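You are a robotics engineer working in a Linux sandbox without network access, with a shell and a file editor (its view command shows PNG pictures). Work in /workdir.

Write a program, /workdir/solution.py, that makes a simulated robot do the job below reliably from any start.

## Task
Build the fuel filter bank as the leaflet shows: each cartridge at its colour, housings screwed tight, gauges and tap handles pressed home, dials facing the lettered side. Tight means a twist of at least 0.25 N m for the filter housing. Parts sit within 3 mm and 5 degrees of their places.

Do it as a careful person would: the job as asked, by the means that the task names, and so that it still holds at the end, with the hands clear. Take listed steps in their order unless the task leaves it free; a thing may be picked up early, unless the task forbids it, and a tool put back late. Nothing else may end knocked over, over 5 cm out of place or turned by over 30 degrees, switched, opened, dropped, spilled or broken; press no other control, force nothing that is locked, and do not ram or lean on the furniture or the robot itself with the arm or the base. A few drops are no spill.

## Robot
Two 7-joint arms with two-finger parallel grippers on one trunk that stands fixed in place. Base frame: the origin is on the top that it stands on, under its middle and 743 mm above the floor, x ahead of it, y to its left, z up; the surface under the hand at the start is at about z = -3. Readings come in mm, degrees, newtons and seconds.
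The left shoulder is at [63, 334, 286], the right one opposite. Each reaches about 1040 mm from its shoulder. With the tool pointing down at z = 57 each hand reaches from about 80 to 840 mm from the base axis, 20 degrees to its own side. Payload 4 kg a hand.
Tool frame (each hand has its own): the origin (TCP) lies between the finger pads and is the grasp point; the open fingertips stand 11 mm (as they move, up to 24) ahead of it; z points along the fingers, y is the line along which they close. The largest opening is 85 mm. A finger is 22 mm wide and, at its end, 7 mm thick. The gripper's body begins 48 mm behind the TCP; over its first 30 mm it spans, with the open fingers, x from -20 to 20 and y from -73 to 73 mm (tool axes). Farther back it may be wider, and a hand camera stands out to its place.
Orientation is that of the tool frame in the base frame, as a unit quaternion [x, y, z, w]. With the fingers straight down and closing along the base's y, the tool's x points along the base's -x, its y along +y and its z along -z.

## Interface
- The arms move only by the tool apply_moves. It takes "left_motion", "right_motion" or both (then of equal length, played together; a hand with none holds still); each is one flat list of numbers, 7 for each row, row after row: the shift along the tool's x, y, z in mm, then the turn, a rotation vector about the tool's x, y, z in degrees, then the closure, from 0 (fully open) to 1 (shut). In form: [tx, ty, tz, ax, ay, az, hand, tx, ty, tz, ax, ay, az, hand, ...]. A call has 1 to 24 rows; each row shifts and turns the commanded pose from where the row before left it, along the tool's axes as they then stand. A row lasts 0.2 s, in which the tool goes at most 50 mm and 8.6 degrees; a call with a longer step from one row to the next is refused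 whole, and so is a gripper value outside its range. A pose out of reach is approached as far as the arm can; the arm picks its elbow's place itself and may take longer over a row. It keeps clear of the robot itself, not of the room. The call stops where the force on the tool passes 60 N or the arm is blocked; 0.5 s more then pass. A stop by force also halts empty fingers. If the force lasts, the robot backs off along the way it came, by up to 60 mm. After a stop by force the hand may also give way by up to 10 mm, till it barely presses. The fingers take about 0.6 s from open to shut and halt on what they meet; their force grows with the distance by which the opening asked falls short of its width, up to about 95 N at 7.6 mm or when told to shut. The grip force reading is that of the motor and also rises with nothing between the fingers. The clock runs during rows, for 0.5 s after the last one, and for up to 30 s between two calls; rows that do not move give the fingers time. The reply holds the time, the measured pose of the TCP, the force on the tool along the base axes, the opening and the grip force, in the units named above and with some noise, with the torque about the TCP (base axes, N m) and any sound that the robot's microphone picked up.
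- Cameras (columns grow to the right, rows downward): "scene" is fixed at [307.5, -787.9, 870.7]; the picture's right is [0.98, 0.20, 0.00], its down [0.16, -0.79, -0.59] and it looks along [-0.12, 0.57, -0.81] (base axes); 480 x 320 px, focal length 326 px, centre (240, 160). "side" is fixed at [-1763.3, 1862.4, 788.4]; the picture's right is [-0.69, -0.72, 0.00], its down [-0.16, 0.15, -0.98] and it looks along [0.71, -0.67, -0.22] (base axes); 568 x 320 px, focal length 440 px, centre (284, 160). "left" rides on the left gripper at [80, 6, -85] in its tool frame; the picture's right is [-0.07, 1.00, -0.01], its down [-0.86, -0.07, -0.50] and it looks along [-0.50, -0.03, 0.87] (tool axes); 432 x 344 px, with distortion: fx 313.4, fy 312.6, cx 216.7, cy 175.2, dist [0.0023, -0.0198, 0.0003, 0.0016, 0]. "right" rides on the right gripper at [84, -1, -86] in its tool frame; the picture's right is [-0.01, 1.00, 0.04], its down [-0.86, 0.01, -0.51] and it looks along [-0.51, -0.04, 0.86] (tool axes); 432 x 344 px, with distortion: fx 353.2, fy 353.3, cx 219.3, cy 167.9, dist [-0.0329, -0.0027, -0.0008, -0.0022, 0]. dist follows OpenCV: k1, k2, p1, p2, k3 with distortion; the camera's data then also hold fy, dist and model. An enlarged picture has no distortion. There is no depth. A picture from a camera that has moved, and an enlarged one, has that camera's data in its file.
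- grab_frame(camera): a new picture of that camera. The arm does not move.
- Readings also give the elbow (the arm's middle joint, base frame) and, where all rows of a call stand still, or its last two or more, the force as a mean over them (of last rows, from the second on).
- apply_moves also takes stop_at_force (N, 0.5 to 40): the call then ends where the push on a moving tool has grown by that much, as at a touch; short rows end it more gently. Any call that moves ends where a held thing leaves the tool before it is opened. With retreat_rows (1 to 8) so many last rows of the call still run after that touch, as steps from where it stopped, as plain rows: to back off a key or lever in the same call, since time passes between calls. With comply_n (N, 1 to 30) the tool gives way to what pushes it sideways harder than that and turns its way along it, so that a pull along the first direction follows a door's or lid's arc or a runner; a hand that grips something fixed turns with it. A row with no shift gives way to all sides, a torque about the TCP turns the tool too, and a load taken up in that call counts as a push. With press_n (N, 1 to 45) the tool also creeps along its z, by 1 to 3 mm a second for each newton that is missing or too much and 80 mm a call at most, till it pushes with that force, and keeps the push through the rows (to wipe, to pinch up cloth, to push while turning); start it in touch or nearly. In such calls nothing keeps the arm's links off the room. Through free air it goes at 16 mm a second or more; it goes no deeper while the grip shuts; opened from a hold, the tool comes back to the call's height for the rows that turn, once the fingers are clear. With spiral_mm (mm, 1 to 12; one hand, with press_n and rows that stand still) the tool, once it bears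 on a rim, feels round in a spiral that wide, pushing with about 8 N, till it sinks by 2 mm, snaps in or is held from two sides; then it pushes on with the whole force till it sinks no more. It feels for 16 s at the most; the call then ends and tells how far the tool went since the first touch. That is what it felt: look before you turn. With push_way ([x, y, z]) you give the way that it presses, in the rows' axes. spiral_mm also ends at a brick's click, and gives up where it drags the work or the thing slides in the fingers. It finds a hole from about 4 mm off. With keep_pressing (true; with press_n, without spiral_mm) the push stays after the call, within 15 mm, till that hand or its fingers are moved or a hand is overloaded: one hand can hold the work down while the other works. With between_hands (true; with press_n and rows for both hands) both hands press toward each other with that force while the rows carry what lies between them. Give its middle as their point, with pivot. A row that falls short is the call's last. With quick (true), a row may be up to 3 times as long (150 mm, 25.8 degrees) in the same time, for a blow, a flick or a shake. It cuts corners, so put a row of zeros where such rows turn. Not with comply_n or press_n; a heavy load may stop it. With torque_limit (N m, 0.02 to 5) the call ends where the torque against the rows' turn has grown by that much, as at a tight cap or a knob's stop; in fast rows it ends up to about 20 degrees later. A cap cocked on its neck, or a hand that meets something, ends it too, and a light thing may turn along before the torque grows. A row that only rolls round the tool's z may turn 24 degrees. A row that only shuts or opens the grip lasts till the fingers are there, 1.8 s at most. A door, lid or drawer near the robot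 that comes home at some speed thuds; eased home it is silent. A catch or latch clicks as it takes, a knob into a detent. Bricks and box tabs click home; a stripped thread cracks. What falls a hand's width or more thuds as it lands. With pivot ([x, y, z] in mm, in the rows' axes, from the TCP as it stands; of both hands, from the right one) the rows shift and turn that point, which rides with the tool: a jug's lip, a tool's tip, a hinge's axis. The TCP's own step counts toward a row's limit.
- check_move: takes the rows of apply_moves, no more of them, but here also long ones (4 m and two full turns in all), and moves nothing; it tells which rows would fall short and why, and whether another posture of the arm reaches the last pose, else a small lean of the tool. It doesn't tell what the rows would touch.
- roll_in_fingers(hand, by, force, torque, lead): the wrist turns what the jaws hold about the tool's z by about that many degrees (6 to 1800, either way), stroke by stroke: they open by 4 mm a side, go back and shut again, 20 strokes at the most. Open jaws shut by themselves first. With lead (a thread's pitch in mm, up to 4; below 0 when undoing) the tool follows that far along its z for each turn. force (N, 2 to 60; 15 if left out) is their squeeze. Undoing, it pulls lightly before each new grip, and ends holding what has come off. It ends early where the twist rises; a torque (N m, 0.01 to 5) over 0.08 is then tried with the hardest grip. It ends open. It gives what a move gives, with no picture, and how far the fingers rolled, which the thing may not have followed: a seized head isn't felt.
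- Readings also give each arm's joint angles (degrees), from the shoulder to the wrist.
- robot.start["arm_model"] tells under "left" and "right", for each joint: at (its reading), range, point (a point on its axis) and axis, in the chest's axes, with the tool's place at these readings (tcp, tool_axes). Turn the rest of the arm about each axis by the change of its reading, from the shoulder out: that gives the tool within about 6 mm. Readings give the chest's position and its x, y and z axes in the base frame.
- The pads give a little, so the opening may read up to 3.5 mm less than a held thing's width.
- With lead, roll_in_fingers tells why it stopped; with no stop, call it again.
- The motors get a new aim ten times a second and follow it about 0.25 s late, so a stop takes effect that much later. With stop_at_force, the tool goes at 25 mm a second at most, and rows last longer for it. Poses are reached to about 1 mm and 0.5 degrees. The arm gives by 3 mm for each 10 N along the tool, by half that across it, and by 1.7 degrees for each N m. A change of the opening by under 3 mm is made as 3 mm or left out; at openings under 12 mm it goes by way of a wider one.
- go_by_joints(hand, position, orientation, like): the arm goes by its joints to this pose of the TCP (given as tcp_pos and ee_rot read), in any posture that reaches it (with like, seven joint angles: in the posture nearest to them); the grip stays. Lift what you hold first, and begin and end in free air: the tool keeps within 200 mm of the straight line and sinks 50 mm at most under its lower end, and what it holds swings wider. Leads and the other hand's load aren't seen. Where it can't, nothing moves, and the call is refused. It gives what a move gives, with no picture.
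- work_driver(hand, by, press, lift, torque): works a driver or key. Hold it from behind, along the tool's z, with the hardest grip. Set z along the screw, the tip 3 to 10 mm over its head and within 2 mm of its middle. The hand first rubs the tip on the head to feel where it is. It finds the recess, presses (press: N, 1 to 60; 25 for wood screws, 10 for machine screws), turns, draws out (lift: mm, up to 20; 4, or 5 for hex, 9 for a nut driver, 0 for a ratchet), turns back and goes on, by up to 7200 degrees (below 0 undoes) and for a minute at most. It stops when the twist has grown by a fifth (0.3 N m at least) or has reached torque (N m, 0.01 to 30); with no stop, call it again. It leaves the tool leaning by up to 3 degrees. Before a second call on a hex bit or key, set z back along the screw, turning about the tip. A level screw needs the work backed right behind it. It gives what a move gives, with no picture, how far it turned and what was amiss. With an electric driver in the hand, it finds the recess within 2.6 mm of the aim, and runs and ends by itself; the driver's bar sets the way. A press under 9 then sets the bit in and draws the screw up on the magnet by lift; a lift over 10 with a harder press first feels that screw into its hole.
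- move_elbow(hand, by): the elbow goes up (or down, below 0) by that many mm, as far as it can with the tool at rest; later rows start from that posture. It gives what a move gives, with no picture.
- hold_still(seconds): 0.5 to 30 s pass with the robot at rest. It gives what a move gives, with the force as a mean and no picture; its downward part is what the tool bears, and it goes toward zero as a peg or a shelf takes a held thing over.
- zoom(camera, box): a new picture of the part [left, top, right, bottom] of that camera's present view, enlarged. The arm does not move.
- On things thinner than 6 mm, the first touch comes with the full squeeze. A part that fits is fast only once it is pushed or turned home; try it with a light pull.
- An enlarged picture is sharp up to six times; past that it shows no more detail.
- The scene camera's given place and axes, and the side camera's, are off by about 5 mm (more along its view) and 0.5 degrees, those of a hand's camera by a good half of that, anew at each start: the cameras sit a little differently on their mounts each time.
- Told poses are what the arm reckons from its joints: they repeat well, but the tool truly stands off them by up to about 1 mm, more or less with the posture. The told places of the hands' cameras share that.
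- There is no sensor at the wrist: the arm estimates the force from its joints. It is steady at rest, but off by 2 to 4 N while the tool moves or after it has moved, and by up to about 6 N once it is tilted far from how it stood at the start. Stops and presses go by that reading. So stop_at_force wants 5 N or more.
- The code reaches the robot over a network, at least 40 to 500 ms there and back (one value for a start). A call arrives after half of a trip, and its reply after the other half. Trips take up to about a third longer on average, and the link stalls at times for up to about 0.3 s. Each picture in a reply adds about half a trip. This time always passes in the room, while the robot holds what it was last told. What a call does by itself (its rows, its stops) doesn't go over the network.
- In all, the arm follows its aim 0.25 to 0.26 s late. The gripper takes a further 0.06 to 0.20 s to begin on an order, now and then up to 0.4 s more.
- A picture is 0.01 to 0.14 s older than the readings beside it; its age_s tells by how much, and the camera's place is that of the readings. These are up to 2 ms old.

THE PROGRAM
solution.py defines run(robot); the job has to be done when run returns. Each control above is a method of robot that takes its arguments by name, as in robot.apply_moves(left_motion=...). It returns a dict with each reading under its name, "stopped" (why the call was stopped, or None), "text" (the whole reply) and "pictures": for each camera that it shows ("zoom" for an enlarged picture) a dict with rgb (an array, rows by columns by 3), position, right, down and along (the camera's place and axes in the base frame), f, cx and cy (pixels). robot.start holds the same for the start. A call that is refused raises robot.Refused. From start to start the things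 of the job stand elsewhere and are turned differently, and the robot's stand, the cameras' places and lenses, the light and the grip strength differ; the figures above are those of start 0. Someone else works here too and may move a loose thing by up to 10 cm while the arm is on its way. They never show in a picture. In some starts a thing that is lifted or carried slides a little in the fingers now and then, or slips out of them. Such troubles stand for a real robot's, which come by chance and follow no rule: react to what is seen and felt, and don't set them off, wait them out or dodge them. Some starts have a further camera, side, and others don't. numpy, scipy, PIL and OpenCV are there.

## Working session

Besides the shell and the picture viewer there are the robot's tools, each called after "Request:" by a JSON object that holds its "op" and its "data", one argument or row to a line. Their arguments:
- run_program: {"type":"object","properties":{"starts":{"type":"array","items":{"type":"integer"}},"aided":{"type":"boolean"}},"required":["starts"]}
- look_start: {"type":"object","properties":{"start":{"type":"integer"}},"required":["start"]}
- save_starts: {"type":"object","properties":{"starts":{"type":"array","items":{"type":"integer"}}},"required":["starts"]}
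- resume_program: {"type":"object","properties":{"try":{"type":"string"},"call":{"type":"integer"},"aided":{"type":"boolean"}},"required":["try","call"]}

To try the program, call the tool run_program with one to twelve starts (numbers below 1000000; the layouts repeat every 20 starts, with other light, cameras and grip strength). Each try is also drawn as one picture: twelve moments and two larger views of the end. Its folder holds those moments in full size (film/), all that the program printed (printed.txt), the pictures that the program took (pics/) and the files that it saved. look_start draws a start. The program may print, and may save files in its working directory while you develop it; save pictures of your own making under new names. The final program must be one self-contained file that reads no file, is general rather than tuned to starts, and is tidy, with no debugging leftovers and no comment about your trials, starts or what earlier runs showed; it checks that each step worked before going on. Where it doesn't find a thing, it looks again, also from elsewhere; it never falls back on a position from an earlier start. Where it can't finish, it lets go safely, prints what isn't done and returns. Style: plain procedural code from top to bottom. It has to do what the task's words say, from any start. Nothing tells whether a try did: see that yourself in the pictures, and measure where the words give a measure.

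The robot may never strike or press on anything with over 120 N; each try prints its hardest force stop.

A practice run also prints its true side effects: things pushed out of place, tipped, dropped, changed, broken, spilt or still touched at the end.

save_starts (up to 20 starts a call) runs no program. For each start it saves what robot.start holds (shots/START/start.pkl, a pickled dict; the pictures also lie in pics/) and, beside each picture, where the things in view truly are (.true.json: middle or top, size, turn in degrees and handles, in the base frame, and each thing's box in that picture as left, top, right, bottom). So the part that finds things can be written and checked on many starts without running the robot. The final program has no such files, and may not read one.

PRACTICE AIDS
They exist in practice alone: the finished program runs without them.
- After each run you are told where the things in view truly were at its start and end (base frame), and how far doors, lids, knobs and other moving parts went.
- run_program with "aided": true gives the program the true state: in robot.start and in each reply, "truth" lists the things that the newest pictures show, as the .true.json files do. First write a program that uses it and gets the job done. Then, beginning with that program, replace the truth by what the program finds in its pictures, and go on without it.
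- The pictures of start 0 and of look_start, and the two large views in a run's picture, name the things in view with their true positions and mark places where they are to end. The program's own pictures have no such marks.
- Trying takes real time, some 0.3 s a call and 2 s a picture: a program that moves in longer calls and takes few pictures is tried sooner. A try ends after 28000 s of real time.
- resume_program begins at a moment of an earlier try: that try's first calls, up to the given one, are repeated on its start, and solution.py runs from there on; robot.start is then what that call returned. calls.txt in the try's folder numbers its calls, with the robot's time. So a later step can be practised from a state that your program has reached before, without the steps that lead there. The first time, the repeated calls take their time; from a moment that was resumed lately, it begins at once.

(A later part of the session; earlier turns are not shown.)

Request:
{"op": "run_program", "data": {
  "starts": [220,221,222,223,224,225,226,239]
}}

```text
start 220: the program ran to its end; ended at 2192 s after 1120 calls; force stops 0; side effects: none; picture: runs/060_start220/film.png
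truly, at the start (base frame, mm): seal ring middle [206.0, -330.0, 16.0], turned 70.0 degrees; core tube middle [360.0, -327.0, 39.0], turned -168.0 degrees; coarse cartridge middle [389.0, 304.0, 30.0], turned 51.0 degrees; seal ring middle [207.0, -399.0, 16.0], turned 102.0 degrees; core tube middle [394.0, -404.0, 39.0], turned 104.0 degrees; medium cartridge middle [301.0, 187.0, 30.0], turned -146.0 degrees; end plug middle [475.0, -514.0, 10.0], turned 169.0 degrees; seal ring middle [202.0, -475.0, 16.0], turned 94.0 degrees; core tube middle [371.0, -479.0, 39.0], turned -7.0 degrees; fine cartridge middle [429.0, 238.0, 30.0], turned 20.0 degrees; end plug middle [360.0, -161.0, 10.0], turned -41.0 degrees; filter housing middle [308.0, 428.0, 47.0], turned -115.0 degrees; filter housing middle [556.0, 261.0, 21.0], turned 138.0 degrees; filter housing middle [410.0, 153.0, 21.0], turned -70.0 degrees; pressure gauge middle [305.0, -328.0, 16.0], turned 2.0 degrees; red tap handle middle [135.0, 135.0, 5.0], turned 124.0 degrees
truly, at the end (base frame, mm): core tube middle [265.0, 35.0, 78.0], turned -156.0 degrees; coarse cartridge middle [265.0, 35.0, 78.0], turned 49.0 degrees; end plug middle [279.0, -117.0, 112.0], turned -14.0 degrees; seal ring middle [279.0, -118.0, 33.0], turned 164.0 degrees; medium cartridge middle [272.0, -41.0, 78.0], turned -121.0 degrees; end plug middle [272.0, -41.0, 112.0], turned 170.0 degrees; core tube middle [279.0, -117.0, 78.0], turned 133.0 degrees; fine cartridge middle [279.0, -117.0, 78.0], turned 79.0 degrees; end plug middle [265.0, 35.0, 112.0], turned -1.0 degrees; filter housing middle [265.0, 34.0, 84.0], turned 96.0 degrees; filter housing middle [279.0, -118.0, 84.0], turned 135.0 degrees; filter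 housing middle [272.0, -42.0, 84.0], turned 145.0 degrees; pressure gauge middle [308.0, -172.0, 65.0], turned -84.0 degrees; red tap handle middle [236.0, 89.0, 55.0], turned 95.0 degrees; pressure gauge middle [284.0, 93.0, 65.0], turned -86.0 degrees; green tap handle middle [260.0, -176.0, 55.0], turned 95.0 degrees
Setback with a ring: there is no way to the seat.
Setback with a ring: a part is no longer where it was.
Setback with a ring: the right arm was stopped (stopped in row 5 (right hand): the held thing left the tool; the commanded pose is now the measured one).
The filter bank is built.

start 221: the program ran to its end; ended at 2131 s after 1118 calls; force stops 0; side effects: none; picture: runs/060_start221/film.png
truly, at the start (base frame, mm): seal ring middle [242.0, -397.0, 13.0], turned 76.0 degrees; core tube middle [443.0, -434.0, 37.0], turned 154.0 degrees; coarse cartridge middle [329.0, 93.0, 28.0], turned 85.0 degrees; end plug middle [334.0, -298.0, 7.0], turned 51.0 degrees; seal ring middle [230.0, -468.0, 13.0], turned 68.0 degrees; core tube middle [414.0, -506.0, 37.0], turned -110.0 degrees; medium cartridge middle [441.0, 55.0, 28.0], turned -146.0 degrees; end plug middle [429.0, -295.0, 7.0], turned 63.0 degrees; seal ring middle [221.0, -542.0, 13.0], turned 91.0 degrees; core tube middle [378.0, -584.0, 37.0], turned -15.0 degrees; fine cartridge middle [304.0, 251.0, 28.0], turned 145.0 degrees; end plug middle [160.0, -310.0, 7.0], turned -164.0 degrees; filter housing middle [433.0, 386.0, 18.0], turned 169.0 degrees; filter housing middle [513.0, 198.0, 18.0], turned -37.0 degrees; filter housing middle [440.0, -44.0, 18.0], turned 85.0 degrees; pressure gauge middle [457.0, -479.0, 9.0], turned -15.0 degrees
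truly, at the end (base frame, mm): seal ring middle [296.0, -37.0, 31.0], turned -170.0 degrees; core tube middle [296.0, -37.0, 78.0], turned 163.0 degrees; coarse cartridge middle [297.0, -37.0, 78.0], turned 127.0 degrees; end plug middle [297.0, -37.0, 114.0], turned 118.0 degrees; seal ring middle [281.0, -196.0, 31.0], turned 139.0 degrees; core tube middle [288.0, -116.0, 78.0], turned -87.0 degrees; medium cartridge middle [289.0, -116.0, 78.0], turned -87.0 degrees; end plug middle [289.0, -116.0, 114.0], turned 157.0 degrees; seal ring middle [288.0, -117.0, 31.0], turned 132.0 degrees; core tube middle [280.0, -196.0, 78.0], turned 28.0 degrees; fine cartridge middle [280.0, -196.0, 78.0], turned 64.0 degrees; end plug middle [280.0, -196.0, 114.0], turned 173.0 degrees; filter housing middle [280.0, -196.0, 84.0], turned 50.0 degrees; filter housing middle [297.0, -37.0, 84.0], turned -85.0 degrees; filter housing middle [288.0, -116.0, 84.0], turned 95.0 degrees; pressure gauge middle [300.0, -257.0, 64.0], turned -95.0 degrees
Setback with a ring: there is no way to the seat.
Setback with a housing: the left arm was stopped (stopped in row 7 (left hand): the held thing left the tool; the commanded pose is now the measured one).
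The filter bank is built.

start 222: the program ran to its end; ended at 2250 s after 1125 calls; force stops 0; side effects: none; picture: runs/060_start222/film.png
truly, at the start (base frame, mm): seal ring middle [320.0, -525.0, 13.0], turned 121.0 degrees; core tube middle [527.0, -464.0, 40.0], turned -120.0 degrees; coarse cartridge middle [278.0, 127.0, 29.0], turned -11.0 degrees; end plug middle [569.0, -506.0, 6.0], turned 107.0 degrees; seal ring middle [330.0, -599.0, 13.0], turned -83.0 degrees; core tube middle [517.0, -544.0, 40.0], turned 97.0 degrees; medium cartridge middle [333.0, 196.0, 29.0], turned -174.0 degrees; end plug middle [212.0, -385.0, 6.0], turned 48.0 degrees; seal ring middle [353.0, -681.0, 13.0], turned -73.0 degrees; core tube middle [525.0, -641.0, 40.0], turned 155.0 degrees; fine cartridge middle [236.0, 54.0, 29.0], turned -56.0 degrees; end plug middle [349.0, -399.0, 13.0], turned 112.0 degrees; filter housing middle [233.0, 312.0, 19.0], turned 2.0 degrees; filter housing middle [397.0, 132.0, 49.0], turned -87.0 degrees; filter housing middle [404.0, 16.0, 19.0], turned -42.0 degrees; pressure gauge middle [455.0, -417.0, 3.0], turned -48.0 degrees
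truly, at the end (base frame, mm): seal ring middle [285.0, -122.0, 33.0], turned -165.0 degrees; core tube middle [304.0, -295.0, 85.0], turned -35.0 degrees; coarse cartridge middle [285.0, -121.0, 85.0], turned -110.0 degrees; end plug middle [285.0, -121.0, 124.0], turned -111.0 degrees; seal ring middle [295.0, -208.0, 33.0], turned -13.0 degrees; core tube middle [285.0, -121.0, 85.0], turned -134.0 degrees; medium cartridge middle [294.0, -209.0, 85.0], turned -175.0 degrees; end plug middle [295.0, -209.0, 124.0], turned 105.0 degrees; seal ring middle [304.0, -295.0, 33.0], turned 48.0 degrees; core tube middle [294.0, -209.0, 85.0], turned 136.0 degrees; fine cartridge middle [304.0, -296.0, 85.0], turned -153.0 degrees; end plug middle [304.0, -296.0, 124.0], turned -160.0 degrees; filter housing middle [304.0, -296.0, 91.0], turned -152.0 degrees; filter housing middle [285.0, -121.0, 91.0], turned 167.0 degrees; filter housing middle [294.0, -208.0, 91.0], turned -150.0 degrees; pressure gauge middle [339.0, -358.0, 69.0], turned -84.0 degrees
Setback with a tube: a part is no longer where it was.
Setback with a gauge: the gauge is not clearly seen in the fingers.
Setback with a gauge: a part is no longer where it was.
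The filter bank is built.

start 223: the program ran to its end; ended at 2138 s after 1098 calls; force stops 0; side effects: none; picture: runs/060_start223/film.png
truly, at the start (base frame, mm): seal ring middle [236.0, -324.0, 11.0], turned -81.0 degrees; core tube middle [399.0, -303.0, 34.0], turned 139.0 degrees; coarse cartridge middle [390.0, 392.0, 25.0], turned 29.0 degrees; end plug middle [132.0, -145.0, 5.0], turned 83.0 degrees; seal ring middle [252.0, -391.0, 11.0], turned -57.0 degrees; core tube middle [407.0, -348.0, 34.0], turned -94.0 degrees; medium cartridge middle [173.0, 311.0, 25.0], turned -95.0 degrees; end plug middle [398.0, -76.0, 5.0], turned 147.0 degrees; seal ring middle [256.0, -458.0, 11.0], turned 115.0 degrees; core tube middle [428.0, -450.0, 34.0], turned -172.0 degrees; fine cartridge middle [208.0, 201.0, 25.0], turned -21.0 degrees; end plug middle [225.0, -241.0, 5.0], turned -130.0 degrees; filter housing middle [276.0, 453.0, 16.0], turned -6.0 degrees; filter housing middle [406.0, 310.0, 16.0], turned -25.0 degrees; filter housing middle [474.0, 167.0, 16.0], turned 101.0 degrees; pressure gauge middle [337.0, -394.0, 11.0], turned 176.0 degrees
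truly, at the end (base frame, mm): seal ring middle [285.0, 26.0, 28.0], turned 13.0 degrees; core tube middle [286.0, 26.0, 73.0], turned 161.0 degrees; coarse cartridge middle [286.0, 26.0, 73.0], turned -74.0 degrees; end plug middle [286.0, 26.0, 107.0], turned 162.0 degrees; seal ring middle [280.0, -50.0, 28.0], turned 38.0 degrees; core tube middle [280.0, -50.0, 73.0], turned 5.0 degrees; medium cartridge middle [280.0, -50.0, 73.0], turned -80.0 degrees; end plug middle [281.0, -51.0, 107.0], turned 83.0 degrees; seal ring middle [275.0, -125.0, 28.0], turned 165.0 degrees; core tube middle [275.0, -125.0, 73.0], turned -51.0 degrees; fine cartridge middle [275.0, -126.0, 73.0], turned 0.0 degrees; end plug middle [275.0, -126.0, 107.0], turned -78.0 degrees; filter housing middle [275.0, -126.0, 79.0], turned -160.0 degrees; filter housing middle [280.0, -50.0, 79.0], turned 14.0 degrees; filter housing middle [286.0, 26.0, 79.0], turned 2.0 degrees; pressure gauge middle [295.0, -184.0, 60.0], turned -95.0 degrees
Setback with a tube: a part is no longer where it was.
Setback with a tube: a part is no longer where it was.
Setback with a housing: a part lies otherwise than it seemed.
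Setback with a handle: the right arm was stopped (stopped (right hand): the held thing left the tool; the commanded pose is now the measured one).
The filter bank is built.

start 224: the program ran to its end; ended at 2553 s after 1214 calls; force stops 0; side effects: none; picture: runs/060_start224/film.png
truly, at the start (base frame, mm): seal ring middle [219.0, -234.0, 11.0], turned -111.0 degrees; core tube middle [407.0, -232.0, 35.0], turned -11.0 degrees; coarse cartridge middle [299.0, 360.0, 25.0], turned -145.0 degrees; end plug middle [210.0, -451.0, 4.0], turned -70.0 degrees; seal ring middle [210.0, -306.0, 11.0], turned 103.0 degrees; core tube middle [382.0, -304.0, 35.0], turned -143.0 degrees; medium cartridge middle [327.0, 445.0, 25.0], turned -91.0 degrees; end plug middle [430.0, -13.0, 4.0], turned 64.0 degrees; seal ring middle [200.0, -377.0, 11.0], turned 97.0 degrees; core tube middle [407.0, -391.0, 35.0], turned -101.0 degrees; fine cartridge middle [352.0, 241.0, 25.0], turned -35.0 degrees; end plug middle [432.0, -387.0, 4.0], turned -93.0 degrees; filter housing middle [458.0, 502.0, 16.0], turned 114.0 degrees; filter housing middle [422.0, 351.0, 16.0], turned 147.0 degrees; filter housing middle [414.0, 148.0, 16.0], turned 160.0 degrees; pressure gauge middle [473.0, -250.0, 1.0], turned 113.0 degrees
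truly, at the end (base frame, mm): seal ring middle [263.0, 108.0, 28.0], turned -33.0 degrees; core tube middle [263.0, 107.0, 76.0], turned 66.0 degrees; coarse cartridge middle [263.0, 107.0, 76.0], turned -164.0 degrees; end plug middle [253.0, -51.0, 111.0], turned -58.0 degrees; seal ring middle [257.0, 27.0, 28.0], turned -157.0 degrees; core tube middle [257.0, 28.0, 76.0], turned -120.0 degrees; medium cartridge middle [258.0, 28.0, 76.0], turned -99.0 degrees; end plug middle [263.0, 107.0, 111.0], turned 93.0 degrees; seal ring middle [253.0, -52.0, 28.0], turned -119.0 degrees; core tube middle [253.0, -51.0, 76.0], turned -93.0 degrees; fine cartridge middle [253.0, -52.0, 76.0], turned -46.0 degrees; end plug middle [258.0, 28.0, 111.0], turned -85.0 degrees; filter housing middle [253.0, -52.0, 81.0], turned -25.0 degrees; filter housing middle [258.0, 28.0, 81.0], turned -27.0 degrees; filter housing middle [262.0, 107.0, 81.0], turned 161.0 degrees; pressure gauge middle [274.0, -112.0, 61.0], turned -94.0 degrees
Setback with a ring: a part lies otherwise than it seemed.
Setback with a ring: the ring is not clearly seen in the fingers.
Setback with a ring: a part is no longer where it was.
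The filter bank is built.

start 225: the program ran to its end; ended at 2359 s after 1074 calls; force stops 0; side effects: none; picture: runs/060_start225/film.png
truly, at the start (base frame, mm): seal ring middle [189.0, -248.0, 16.0], turned -73.0 degrees; core tube middle [376.0, -263.0, 39.0], turned 127.0 degrees; coarse cartridge middle [194.0, 248.0, 30.0], turned -150.0 degrees; end plug middle [329.0, -199.0, 10.0], turned 122.0 degrees; seal ring middle [187.0, -315.0, 16.0], turned -92.0 degrees; core tube middle [349.0, -342.0, 39.0], turned 175.0 degrees; medium cartridge middle [296.0, 202.0, 30.0], turned 41.0 degrees; end plug middle [125.0, -268.0, 10.0], turned -26.0 degrees; seal ring middle [194.0, -386.0, 16.0], turned 100.0 degrees; core tube middle [357.0, -374.0, 39.0], turned -78.0 degrees; fine cartridge middle [189.0, 503.0, 30.0], turned 170.0 degrees; end plug middle [296.0, -393.0, 19.0], turned 21.0 degrees; filter housing middle [333.0, 398.0, 21.0], turned -100.0 degrees; filter housing middle [455.0, 324.0, 21.0], turned 110.0 degrees; filter housing middle [417.0, 133.0, 21.0], turned -116.0 degrees; pressure gauge middle [270.0, -281.0, 16.0], turned -49.0 degrees
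truly, at the end (base frame, mm): coarse cartridge middle [268.0, 69.0, 79.0], turned -132.0 degrees; end plug middle [268.0, 69.0, 113.0], turned -149.0 degrees; seal ring middle [258.0, -7.0, 33.0], turned -48.0 degrees; medium cartridge middle [259.0, -7.0, 79.0], turned 71.0 degrees; end plug middle [250.0, -83.0, 113.0], turned -52.0 degrees; seal ring middle [249.0, -82.0, 33.0], turned -141.0 degrees; fine cartridge middle [250.0, -83.0, 79.0], turned -57.0 degrees; end plug middle [259.0, -6.0, 113.0], turned 125.0 degrees; filter housing middle [249.0, -83.0, 84.0], turned 121.0 degrees; filter housing middle [267.0, 70.0, 84.0], turned 99.0 degrees; filter housing middle [258.0, -7.0, 84.0], turned 122.0 degrees; pressure gauge middle [267.0, -142.0, 65.0], turned -97.0 degrees; pressure gauge middle [298.0, 123.0, 65.0], turned -97.0 degrees; green tap handle middle [219.0, -136.0, 55.0], turned 83.0 degrees; filter parts board middle [275.0, -318.0, 10.0], turned -91.0 degrees
The filter bank is built.

start 226: the program ran to its end; ended at 2451 s after 1109 calls; force stops 0; side effects: none; picture: runs/060_start226/film.png
truly, at the start (base frame, mm): seal ring middle [108.0, -58.0, 15.0], turned -49.0 degrees; core tube middle [273.0, 59.0, 39.0], turned -115.0 degrees; coarse cartridge middle [288.0, 812.0, 29.0], turned -143.0 degrees; end plug middle [521.0, 21.0, 8.0], turned -64.0 degrees; seal ring middle [145.0, -114.0, 15.0], turned -73.0 degrees; core tube middle [283.0, -18.0, 39.0], turned -109.0 degrees; medium cartridge middle [360.0, 671.0, 29.0], turned -12.0 degrees; end plug middle [471.0, 146.0, 8.0], turned 103.0 degrees; seal ring middle [185.0, -182.0, 15.0], turned -68.0 degrees; core tube middle [330.0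, -75.0, 39.0], turned -146.0 degrees; fine cartridge middle [405.0, 575.0, 29.0], turned 65.0 degrees; end plug middle [439.0, -191.0, 8.0], turned -123.0 degrees; filter housing middle [525.0, 752.0, 20.0], turned -136.0 degrees; filter housing middle [504.0, 623.0, 20.0], turned -164.0 degrees; filter housing middle [494.0, 521.0, 20.0], turned -7.0 degrees; pressure gauge middle [207.0, -3.0, 15.0], turned -55.0 degrees
truly, at the end (base frame, mm): seal ring middle [284.0, 225.0, 32.0], turned -77.0 degrees; core tube middle [294.0, 386.0, 80.0], turned -110.0 degrees; coarse cartridge middle [293.0, 386.0, 80.0], turned -146.0 degrees; end plug middle [289.0, 306.0, 116.0], turned 34.0 degrees; seal ring middle [289.0, 306.0, 32.0], turned -151.0 degrees; core tube middle [284.0, 225.0, 80.0], turned -29.0 degrees; medium cartridge middle [289.0, 306.0, 80.0], turned -19.0 degrees; end plug middle [284.0, 226.0, 116.0], turned 60.0 degrees; core tube middle [289.0, 306.0, 80.0], turned -144.0 degrees; fine cartridge middle [284.0, 226.0, 80.0], turned 50.0 degrees; end plug middle [294.0, 386.0, 116.0], turned 26.0 degrees; filter housing middle [294.0, 386.0, 86.0], turned 16.0 degrees; filter housing middle [284.0, 225.0, 86.0], turned 7.0 degrees; filter housing middle [289.0, 306.0, 86.0], turned -88.0 degrees; pressure gauge middle [306.0, 164.0, 66.0], turned -93.0 degrees; red tap handle middle [272.0, 447.0, 56.0], turned -93.0 degrees
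Setback with a plug: a part is no longer where it was.
The filter bank is built.

start 239: the program ran to its end; ended at 2798 s after 1303 calls; force stops 0; side effects: none; picture: runs/060_start239/film.png
truly, at the start (base frame, mm): seal ring middle [237.0, 116.0, 14.0], turned 84.0 degrees; core tube middle [399.0, 140.0, 38.0], turned 41.0 degrees; coarse cartridge middle [228.0, 649.0, 28.0], turned -93.0 degrees; end plug middle [340.0, 333.0, 7.0], turned 125.0 degrees; seal ring middle [238.0, 50.0, 14.0], turned -82.0 degrees; core tube middle [404.0, 47.0, 38.0], turned -143.0 degrees; medium cartridge middle [260.0, 792.0, 28.0], turned -146.0 degrees; end plug middle [144.0, 182.0, 7.0], turned -170.0 degrees; seal ring middle [247.0, -23.0, 14.0], turned 92.0 degrees; core tube middle [442.0, 4.0, 38.0], turned 3.0 degrees; fine cartridge middle [111.0, 575.0, 28.0], turned -73.0 degrees; end plug middle [162.0, -67.0, 7.0], turned -33.0 degrees; filter housing middle [457.0, 769.0, 19.0], turned 23.0 degrees; filter housing middle [339.0, 666.0, 19.0], turned -12.0 degrees; filter housing middle [376.0, 523.0, 19.0], turned -114.0 degrees; pressure gauge middle [323.0, 17.0, 14.0], turned -16.0 degrees
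truly, at the end (base frame, mm): seal ring middle [248.0, 357.0, 31.0], turned 138.0 degrees; core tube middle [243.0, 437.0, 79.0], turned 74.0 degrees; coarse cartridge middle [243.0, 436.0, 79.0], turned -141.0 degrees; end plug middle [243.0, 437.0, 114.0], turned 159.0 degrees; seal ring middle [243.0, 436.0, 31.0], turned -28.0 degrees; core tube middle [248.0, 357.0, 79.0], turned -141.0 degrees; medium cartridge middle [249.0, 357.0, 79.0], turned -147.0 degrees; end plug middle [253.0, 277.0, 114.0], turned -152.0 degrees; seal ring middle [253.0, 276.0, 31.0], turned 49.0 degrees; core tube middle [253.0, 277.0, 79.0], turned 71.0 degrees; fine cartridge middle [253.0, 276.0, 79.0], turned -72.0 degrees; end plug middle [249.0, 356.0, 114.0], turned -138.0 degrees; filter housing middle [243.0, 436.0, 85.0], turned 98.0 degrees; filter housing middle [248.0, 357.0, 85.0], turned -141.0 degrees; filter housing middle [253.0, 277.0, 85.0], turned 111.0 degrees; pressure gauge middle [282.0, 219.0, 64.0], turned -85.0 degrees
Setback with a tube: the left arm was stopped (stopped in row 4 (left hand): the held thing left the tool; the commanded pose is now the measured one).
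Setback with a handle: the left arm was stopped (stopped (left hand): the held thing left the tool; the commanded pose is now the measured one).
Setback with a gauge: the right arm was stopped (stopped in row 6 (right hand): the held thing left the tool; the commanded pose is now the measured one).
The filter bank is built.
```

```bash
cd /workdir; grep -l "no way to the seat" runs/*/printed.txt | tr '\n' ' '; echo; for s in 220 221; do grep -n -i "refus" runs/060_start$s/calls.txt | head; done; awk '{printf "%s:%s ", $1, substr($4,1,2)}' runs/060_start221/calls.txt | cut -c500-1500; echo; cat dev/ends.py; python3 dev/ends.py /tmp/e.png runs/060_start22[0-6] runs/060_start239
```

```text
runs/023_start27/printed.txt runs/031_start45/printed.txt runs/040_start103/printed.txt runs/040_start106/printed.txt runs/040_start118/printed.txt runs/056_start180/printed.txt runs/060_start220/printed.txt runs/060_start221/printed.txt 
r 86:zo 87:zo 88:go 89:ho 90:zo 91:go 92:ho 93:zo 94:go 95:ho 96:zo 97:go 98:ho 99:zo 100:go 101:ho 102:zo 103:go 104:ho 105:zo 106:go 107:ho 108:zo 109:go 110:ho 111:zo 112:go 113:ho 114:zo 115:go 116:ho 117:zo 118:go 119:ho 120:zo 121:go 122:ho 123:zo 124:ap 125:go 126:ap 127:ho 128:gr 129:zo 130:ap 131:ap 132:ap 133:ho 134:ap 135:ap 136:ap 137:ap 138:ho 139:zo 140:go 141:go 142:ho 143:zo 144:ap 145:ap 146:ho 147:ap 148:ho 149:ap 150:ho 151:ap 152:ho 153:ap 154:ap 155:ho 156:zo 157:ho 158:zo 159:ap 160:go 161:go 162:go 163:go 164:ap 165:ho 166:gr 167:zo 168:ap 169:ap 170:ap 171:ho 172:ap 173:ap 174:ap 175:ap 176:ho 177:zo 178:ho 179:go 180:ap 181:ap 182:ap 183:ho 184:zo 185:ap 186:go 187:go 188:ap 189:ho 190:gr 191:zo 192:ap 193:ap 194:ap 195:ho 196:ap 197:ap 198:ap 199:ap 200:ho 201:zo 202:go 203:ho 204:zo 205:ap 206:ap 207:ho 208:ap 209:ho 210:ap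 211:ap 212:ho 213:zo 214:ho 215:zo 216:ap 217:go 218:go 219:ap 220:ho 221:gr 222:zo 223:ap 224:ap 225:ap 226:ho 227:ap 228:ho 229:ap 230:h

import sys
from PIL import Image, ImageDraw
out=sys.argv[1]; runs=sys.argv[2:]
W=Image.new('RGB',(1280,400*len(runs)))
for k,r in enumerate(runs):
    i=Image.open(f'runs/{r}/film.png').convert('RGB').crop((0,600,1280,1000))
    ImageDraw.Draw(i).text((625,2),r,fill=(255,255,255))
    W.paste(i,(0,400*k))
W.save(out)Traceback (most recent call last):
  File "/workdir/dev/ends.py", line 6, in <module>
    i=Image.open(f'runs/{r}/film.png').convert('RGB').crop((0,600,1280,1000))
      ~~~~~~~~~~^^^^^^^^^^^^^^^^^^^^^^
    fp = builtins.open(filename, "rb")
FileNotFoundError: [Errno 2] No such file or directory: 'runs/runs/060_start220/film.png'
```

```bash
cd /workdir && grep -h "no way to the seat" runs/0[2-5]*/printed.txt; grep -B6 "no way to the seat" runs/040_start103/log.txt runs/056_start180/log.txt -h | cut -c1-170; python3 dev/ends.py /tmp/e1.png 060_start22{0,1,2,3}; python3 dev/ends.py /tmp/e2.png 060_start22{4,5,6} 060_start239; ls runs/060_start221/pics | grep png | sed -n 40,70p | tr '\n' ' '; awk '{printf "%s:%s ", $1, substr($4,1,2)}' runs/060_start220/calls.txt | cut -c500-1700; sed -n 175,181p runs/060_start221/calls.txt
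```

```text
Setback with a ring: there is no way to the seat.
Setback with a ring: there is no way to the seat.
Setback with a ring: there is no way to the seat.
Setback with a gauge: there is no way to the seat.
Setback with a gauge: there is no way to the seat.
Setback with a ring: there is no way to the seat.
Setback with a gauge: there is no way to the seat.
Setback with a ring: there is no way to the seat.
   #1017 t2081.2 apply l  p[410.0, 89.7, 129.5] F[-2.6, 1.3, 0.8] M[0.15, -0.51, 0.24] w18.5 g32.8  stops so far: 1, the hardest at 60 N
   #1018 t2082.3 apply r  p[407.8, 54.5, 133.5] F[2.0, -0.7, -0.9] M[0.08, 0.17, 0.64] w50.4 g0.0  stops so far: 1, the hardest at 60 N
   #1019 t2084.0 apply r  p[407.5, 0.8, 161.3] F[2.6, -0.8, -0.3] M[0.08, 0.15, 0.83] w50.4 g0.0  stops so far: 1, the hardest at 60 N
   #1020 t2085.3 hold_ r {'seconds': 0.5} p[407.4, 1.2, 160.9] F[2.5, -0.8, -0.5] M[0.09, 0.14, 0.83] w50.4 g0.1  stops so far: 1, the hardest at 60 N
  FIT in hand [-1.28 -0.23  1.68 -0.27 -0.37  0.92  0.    0.    0.  ] [0.8]
CORRUPT 20
Setback with a gauge: there is no way to the seat.
--
   #204 t540.9 apply r  p[228.5, -333.7, 37.9] F[1.1, 0.3, 1.1] M[0.17, 0.23, 0.16] w13.2 g0.0  head pan, tilt: [-5.8, 61.9]
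  LOG ring depth [ 0.2  0.4 -3.4]
   #205 t542.2 apply r  p[228.9, -333.7, 38.0] F[0.4, 0.1, 1.4] M[0.2, 0.05, 0.2] w5.3 g45.4  head pan, tilt: [-5.8, 61.9]
   #206 t544.4 apply r  p[227.9, -333.3, 138.4] F[0.2, 1.2, -0.2] M[-0.04, -0.03, 0.03] w5.3 g44.9  head pan, tilt: [-5.8, 61.9]
   #207 t545.6 hold_ r {'seconds': 0.5} p[228.0, -334.2, 138.5] F[0.6, 1.2, -0.3] M[-0.07, 0.12, 0.04] w5.3 g44.6  head pan, tilt: [-5.8, 61.9]
  FIT in hand [ 0.44 -0.21 -0.27 -3.75  0.34  0.04  0.    0.    0.  ] [0.89]
Setback with a ring: there is no way to the seat.
1025_zoom.png 1033_zoom.png 1037_zoom.png 103_right.png 1041_zoom.png 1046_zoom.png 104_zoom.png 1051_zoom.png 105_zoom.png 1060_zoom.png 1066_zoom.png 1072_zoom.png 1090_zoom.png 109_zoom.png 1105_zoom.png 1110_right.png 1111_zoom.png 1119_zoom.png 1122_zoom.png 112_zoom.png 1130_zoom.png 1139_zoom.png 1145_zoom.png 1149_zoom.png 1163_zoom.png 116_zoom.png 1177_zoom.png 119_zoom.png 122_zoom.png 126_zoom.png 129_zoom.png r 86:zo 87:zo 88:go 89:ho 90:zo 91:go 92:ho 93:zo 94:go 95:ho 96:zo 97:go 98:ho 99:zo 100:go 101:ho 102:zo 103:go 104:ho 105:zo 106:go 107:ho 108:zo 109:go 110:ho 111:zo 112:go 113:ho 114:zo 115:ap 116:go 117:ap 118:ho 119:gr 120:zo 121:ap 122:ap 123:ap 124:ho 125:ap 126:ap 127:ap 128:ap 129:ho 130:zo 131:ho 132:go 133:ap 134:ap 135:ap 136:ho 137:zo 138:ap 139:go 140:ap 141:ho 142:gr 143:zo 144:ap 145:ap 146:ap 147:ho 148:ap 149:ap 150:ap 151:ap 152:ho 153:zo 154:go 155:ho 156:zo 157:ap 158:ap 159:ho 160:ap 161:ho 162:ap 163:ap 164:ho 165:zo 166:ho 167:zo 168:go 169:ap 170:ho 171:ap 172:ap 173:ap 174:ap 175:ap 176:ap 177:ap 178:ap 179:ap 180:ap 181:ho 182:zo 183:ap 184:go 185:go 186:ap 187:ho 188:gr 189:zo 190:go 191:ap 192:ho 193:gr 194:go 195:ho 196:gr 197:ap 198:go 199:ap 200:ho 201:gr 202:zo 203:ap 204:ap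 205:ap 206:ho 207:ap 208:ho 209:ap 210:ap 211:ap 212:ap 213:ho 214:go 215:ap 216:ho 217:gr 218:go 219:ho 220:gr 221:ap 222:go 223:ap 224:ho 225:gr 226:zo 227:ap 228:ap 229:ap 230:ho 231:ap 232:ho 233:ap 234:ap 235:ap 236:ap 237:ho 238:zo 239:go 240:go 241:ho 242:zo 243:ap 244:ap 245:ho 246:ap 247:ho 248:ap 249:ho 250:ap 251:ap 252:ho 253:zo 254:ho 255:zo 256:go 257:ap 258:ho 25
175 343.5 s apply_moves
176 344.6 s hold_still
177 344.7 s zoom
178 348.7 s hold_still
179 354.9 s go_by_joints
180 358.1 s apply_moves
181 359.1 s apply_moves
```

View /tmp/e1.png

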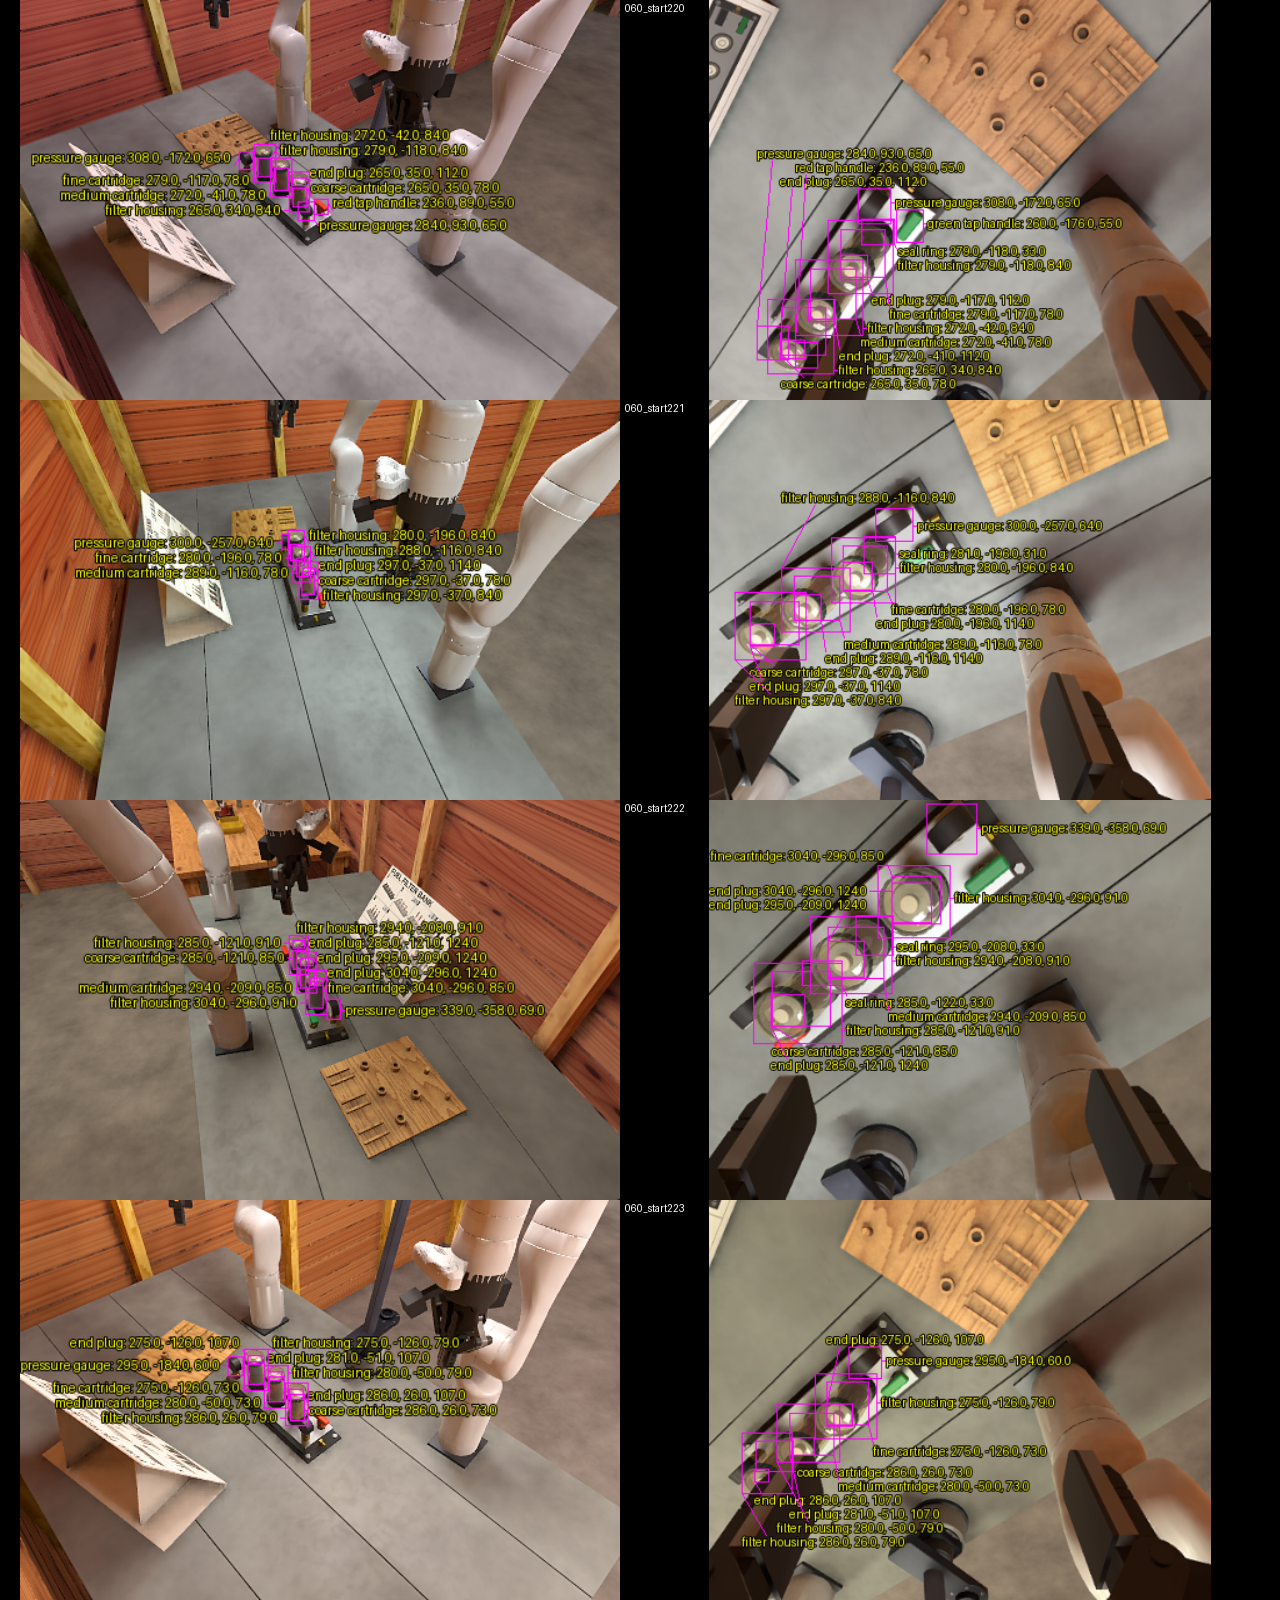

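View /tmp/e2.png

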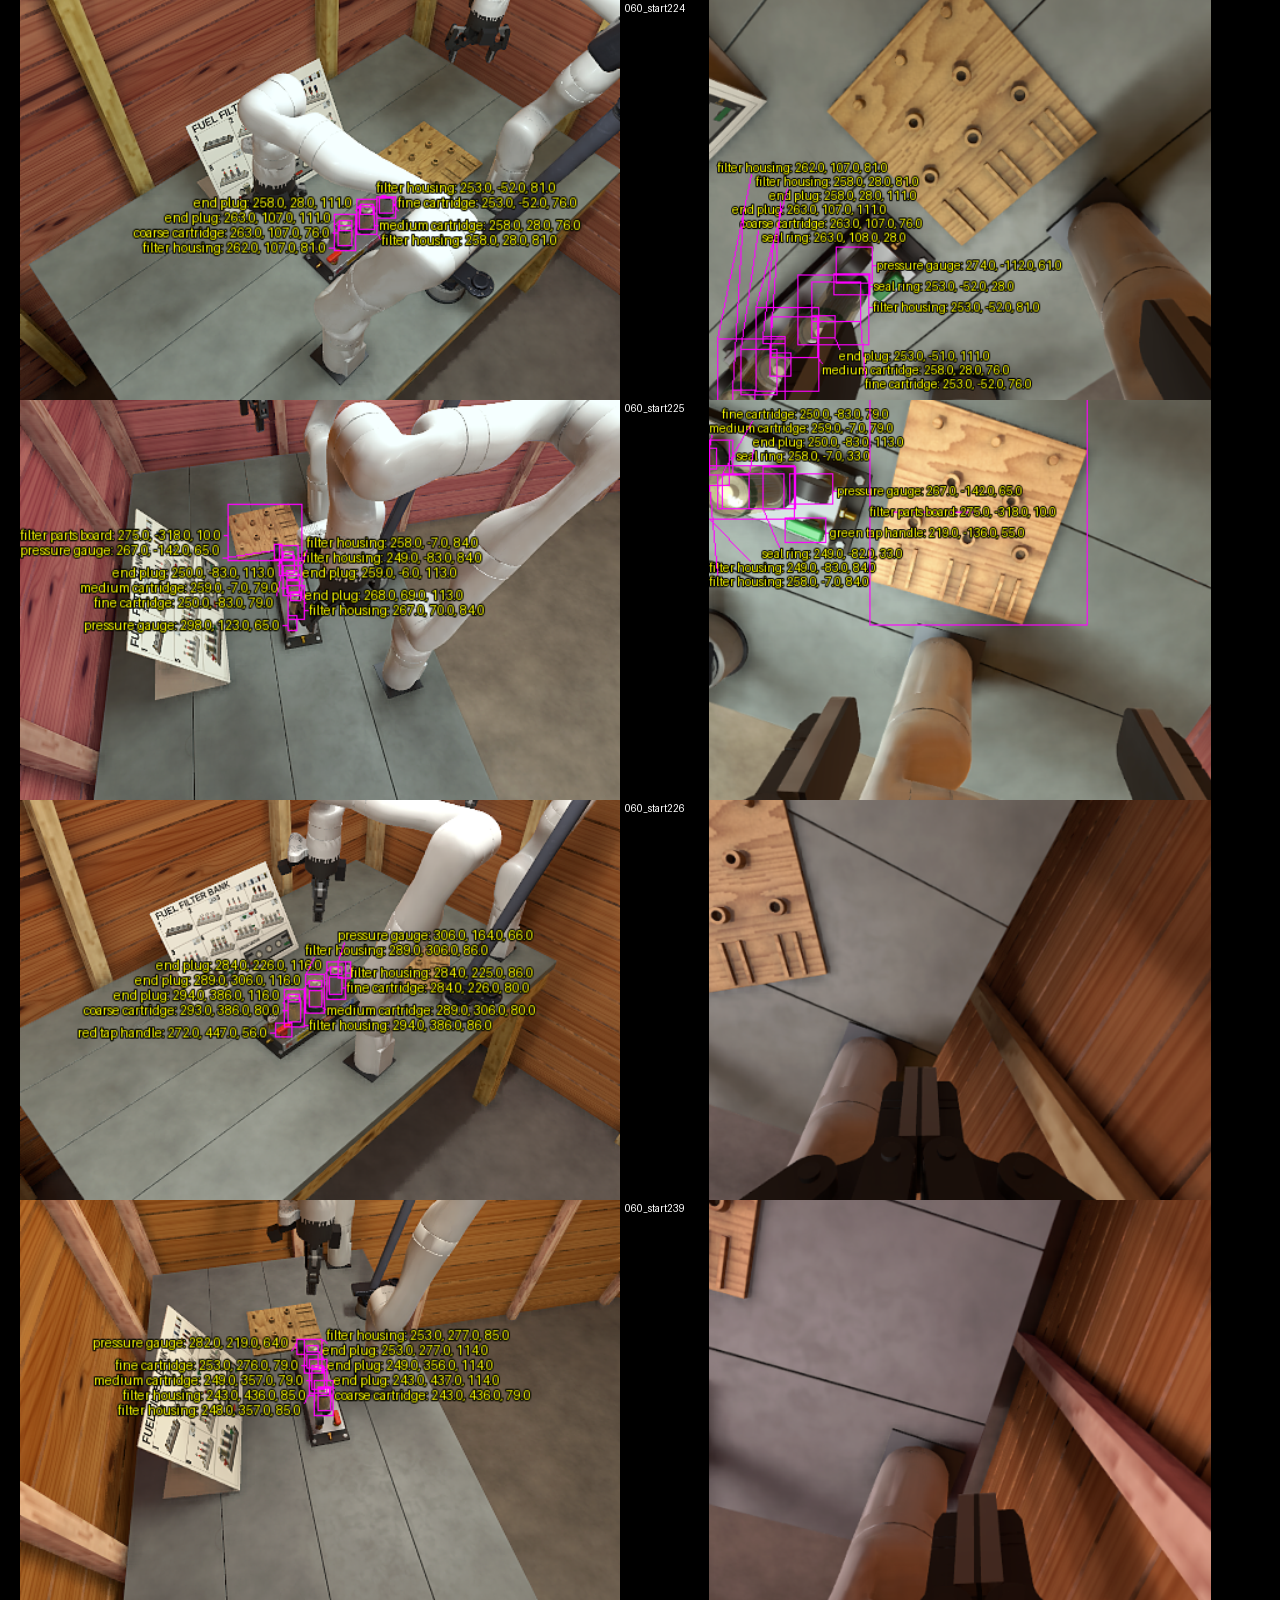

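```bash
cd /workdir && cat dev/lasts.py; python3 dev/lasts.py /tmp/l.png 8 200 060_start22{0,1,2,3,4,5,6} 060_start239
```

```text
import sys,glob,os
from PIL import Image, ImageDraw
out,n,w=sys.argv[1],int(sys.argv[2]),int(sys.argv[3]); runs=sys.argv[4:]
h=w*343//432
W=Image.new('RGB',(w*n,h*len(runs)))
for k,r in enumerate(runs):
    fs=sorted(glob.glob(f'runs/{r}/pics/*.png'),key=lambda f:int(os.path.basename(f).split('_')[0]))[-n:]
    for j,f in enumerate(fs):
        i=Image.open(f).convert('RGB').resize((w,h),Image.LANCZOS)
        ImageDraw.Draw(i).text((2,2),r[-3:]+':'+os.path.basename(f).split('_')[0],fill=(255,255,0))
        W.paste(i,(j*w,k*h))
W.save(out)
```

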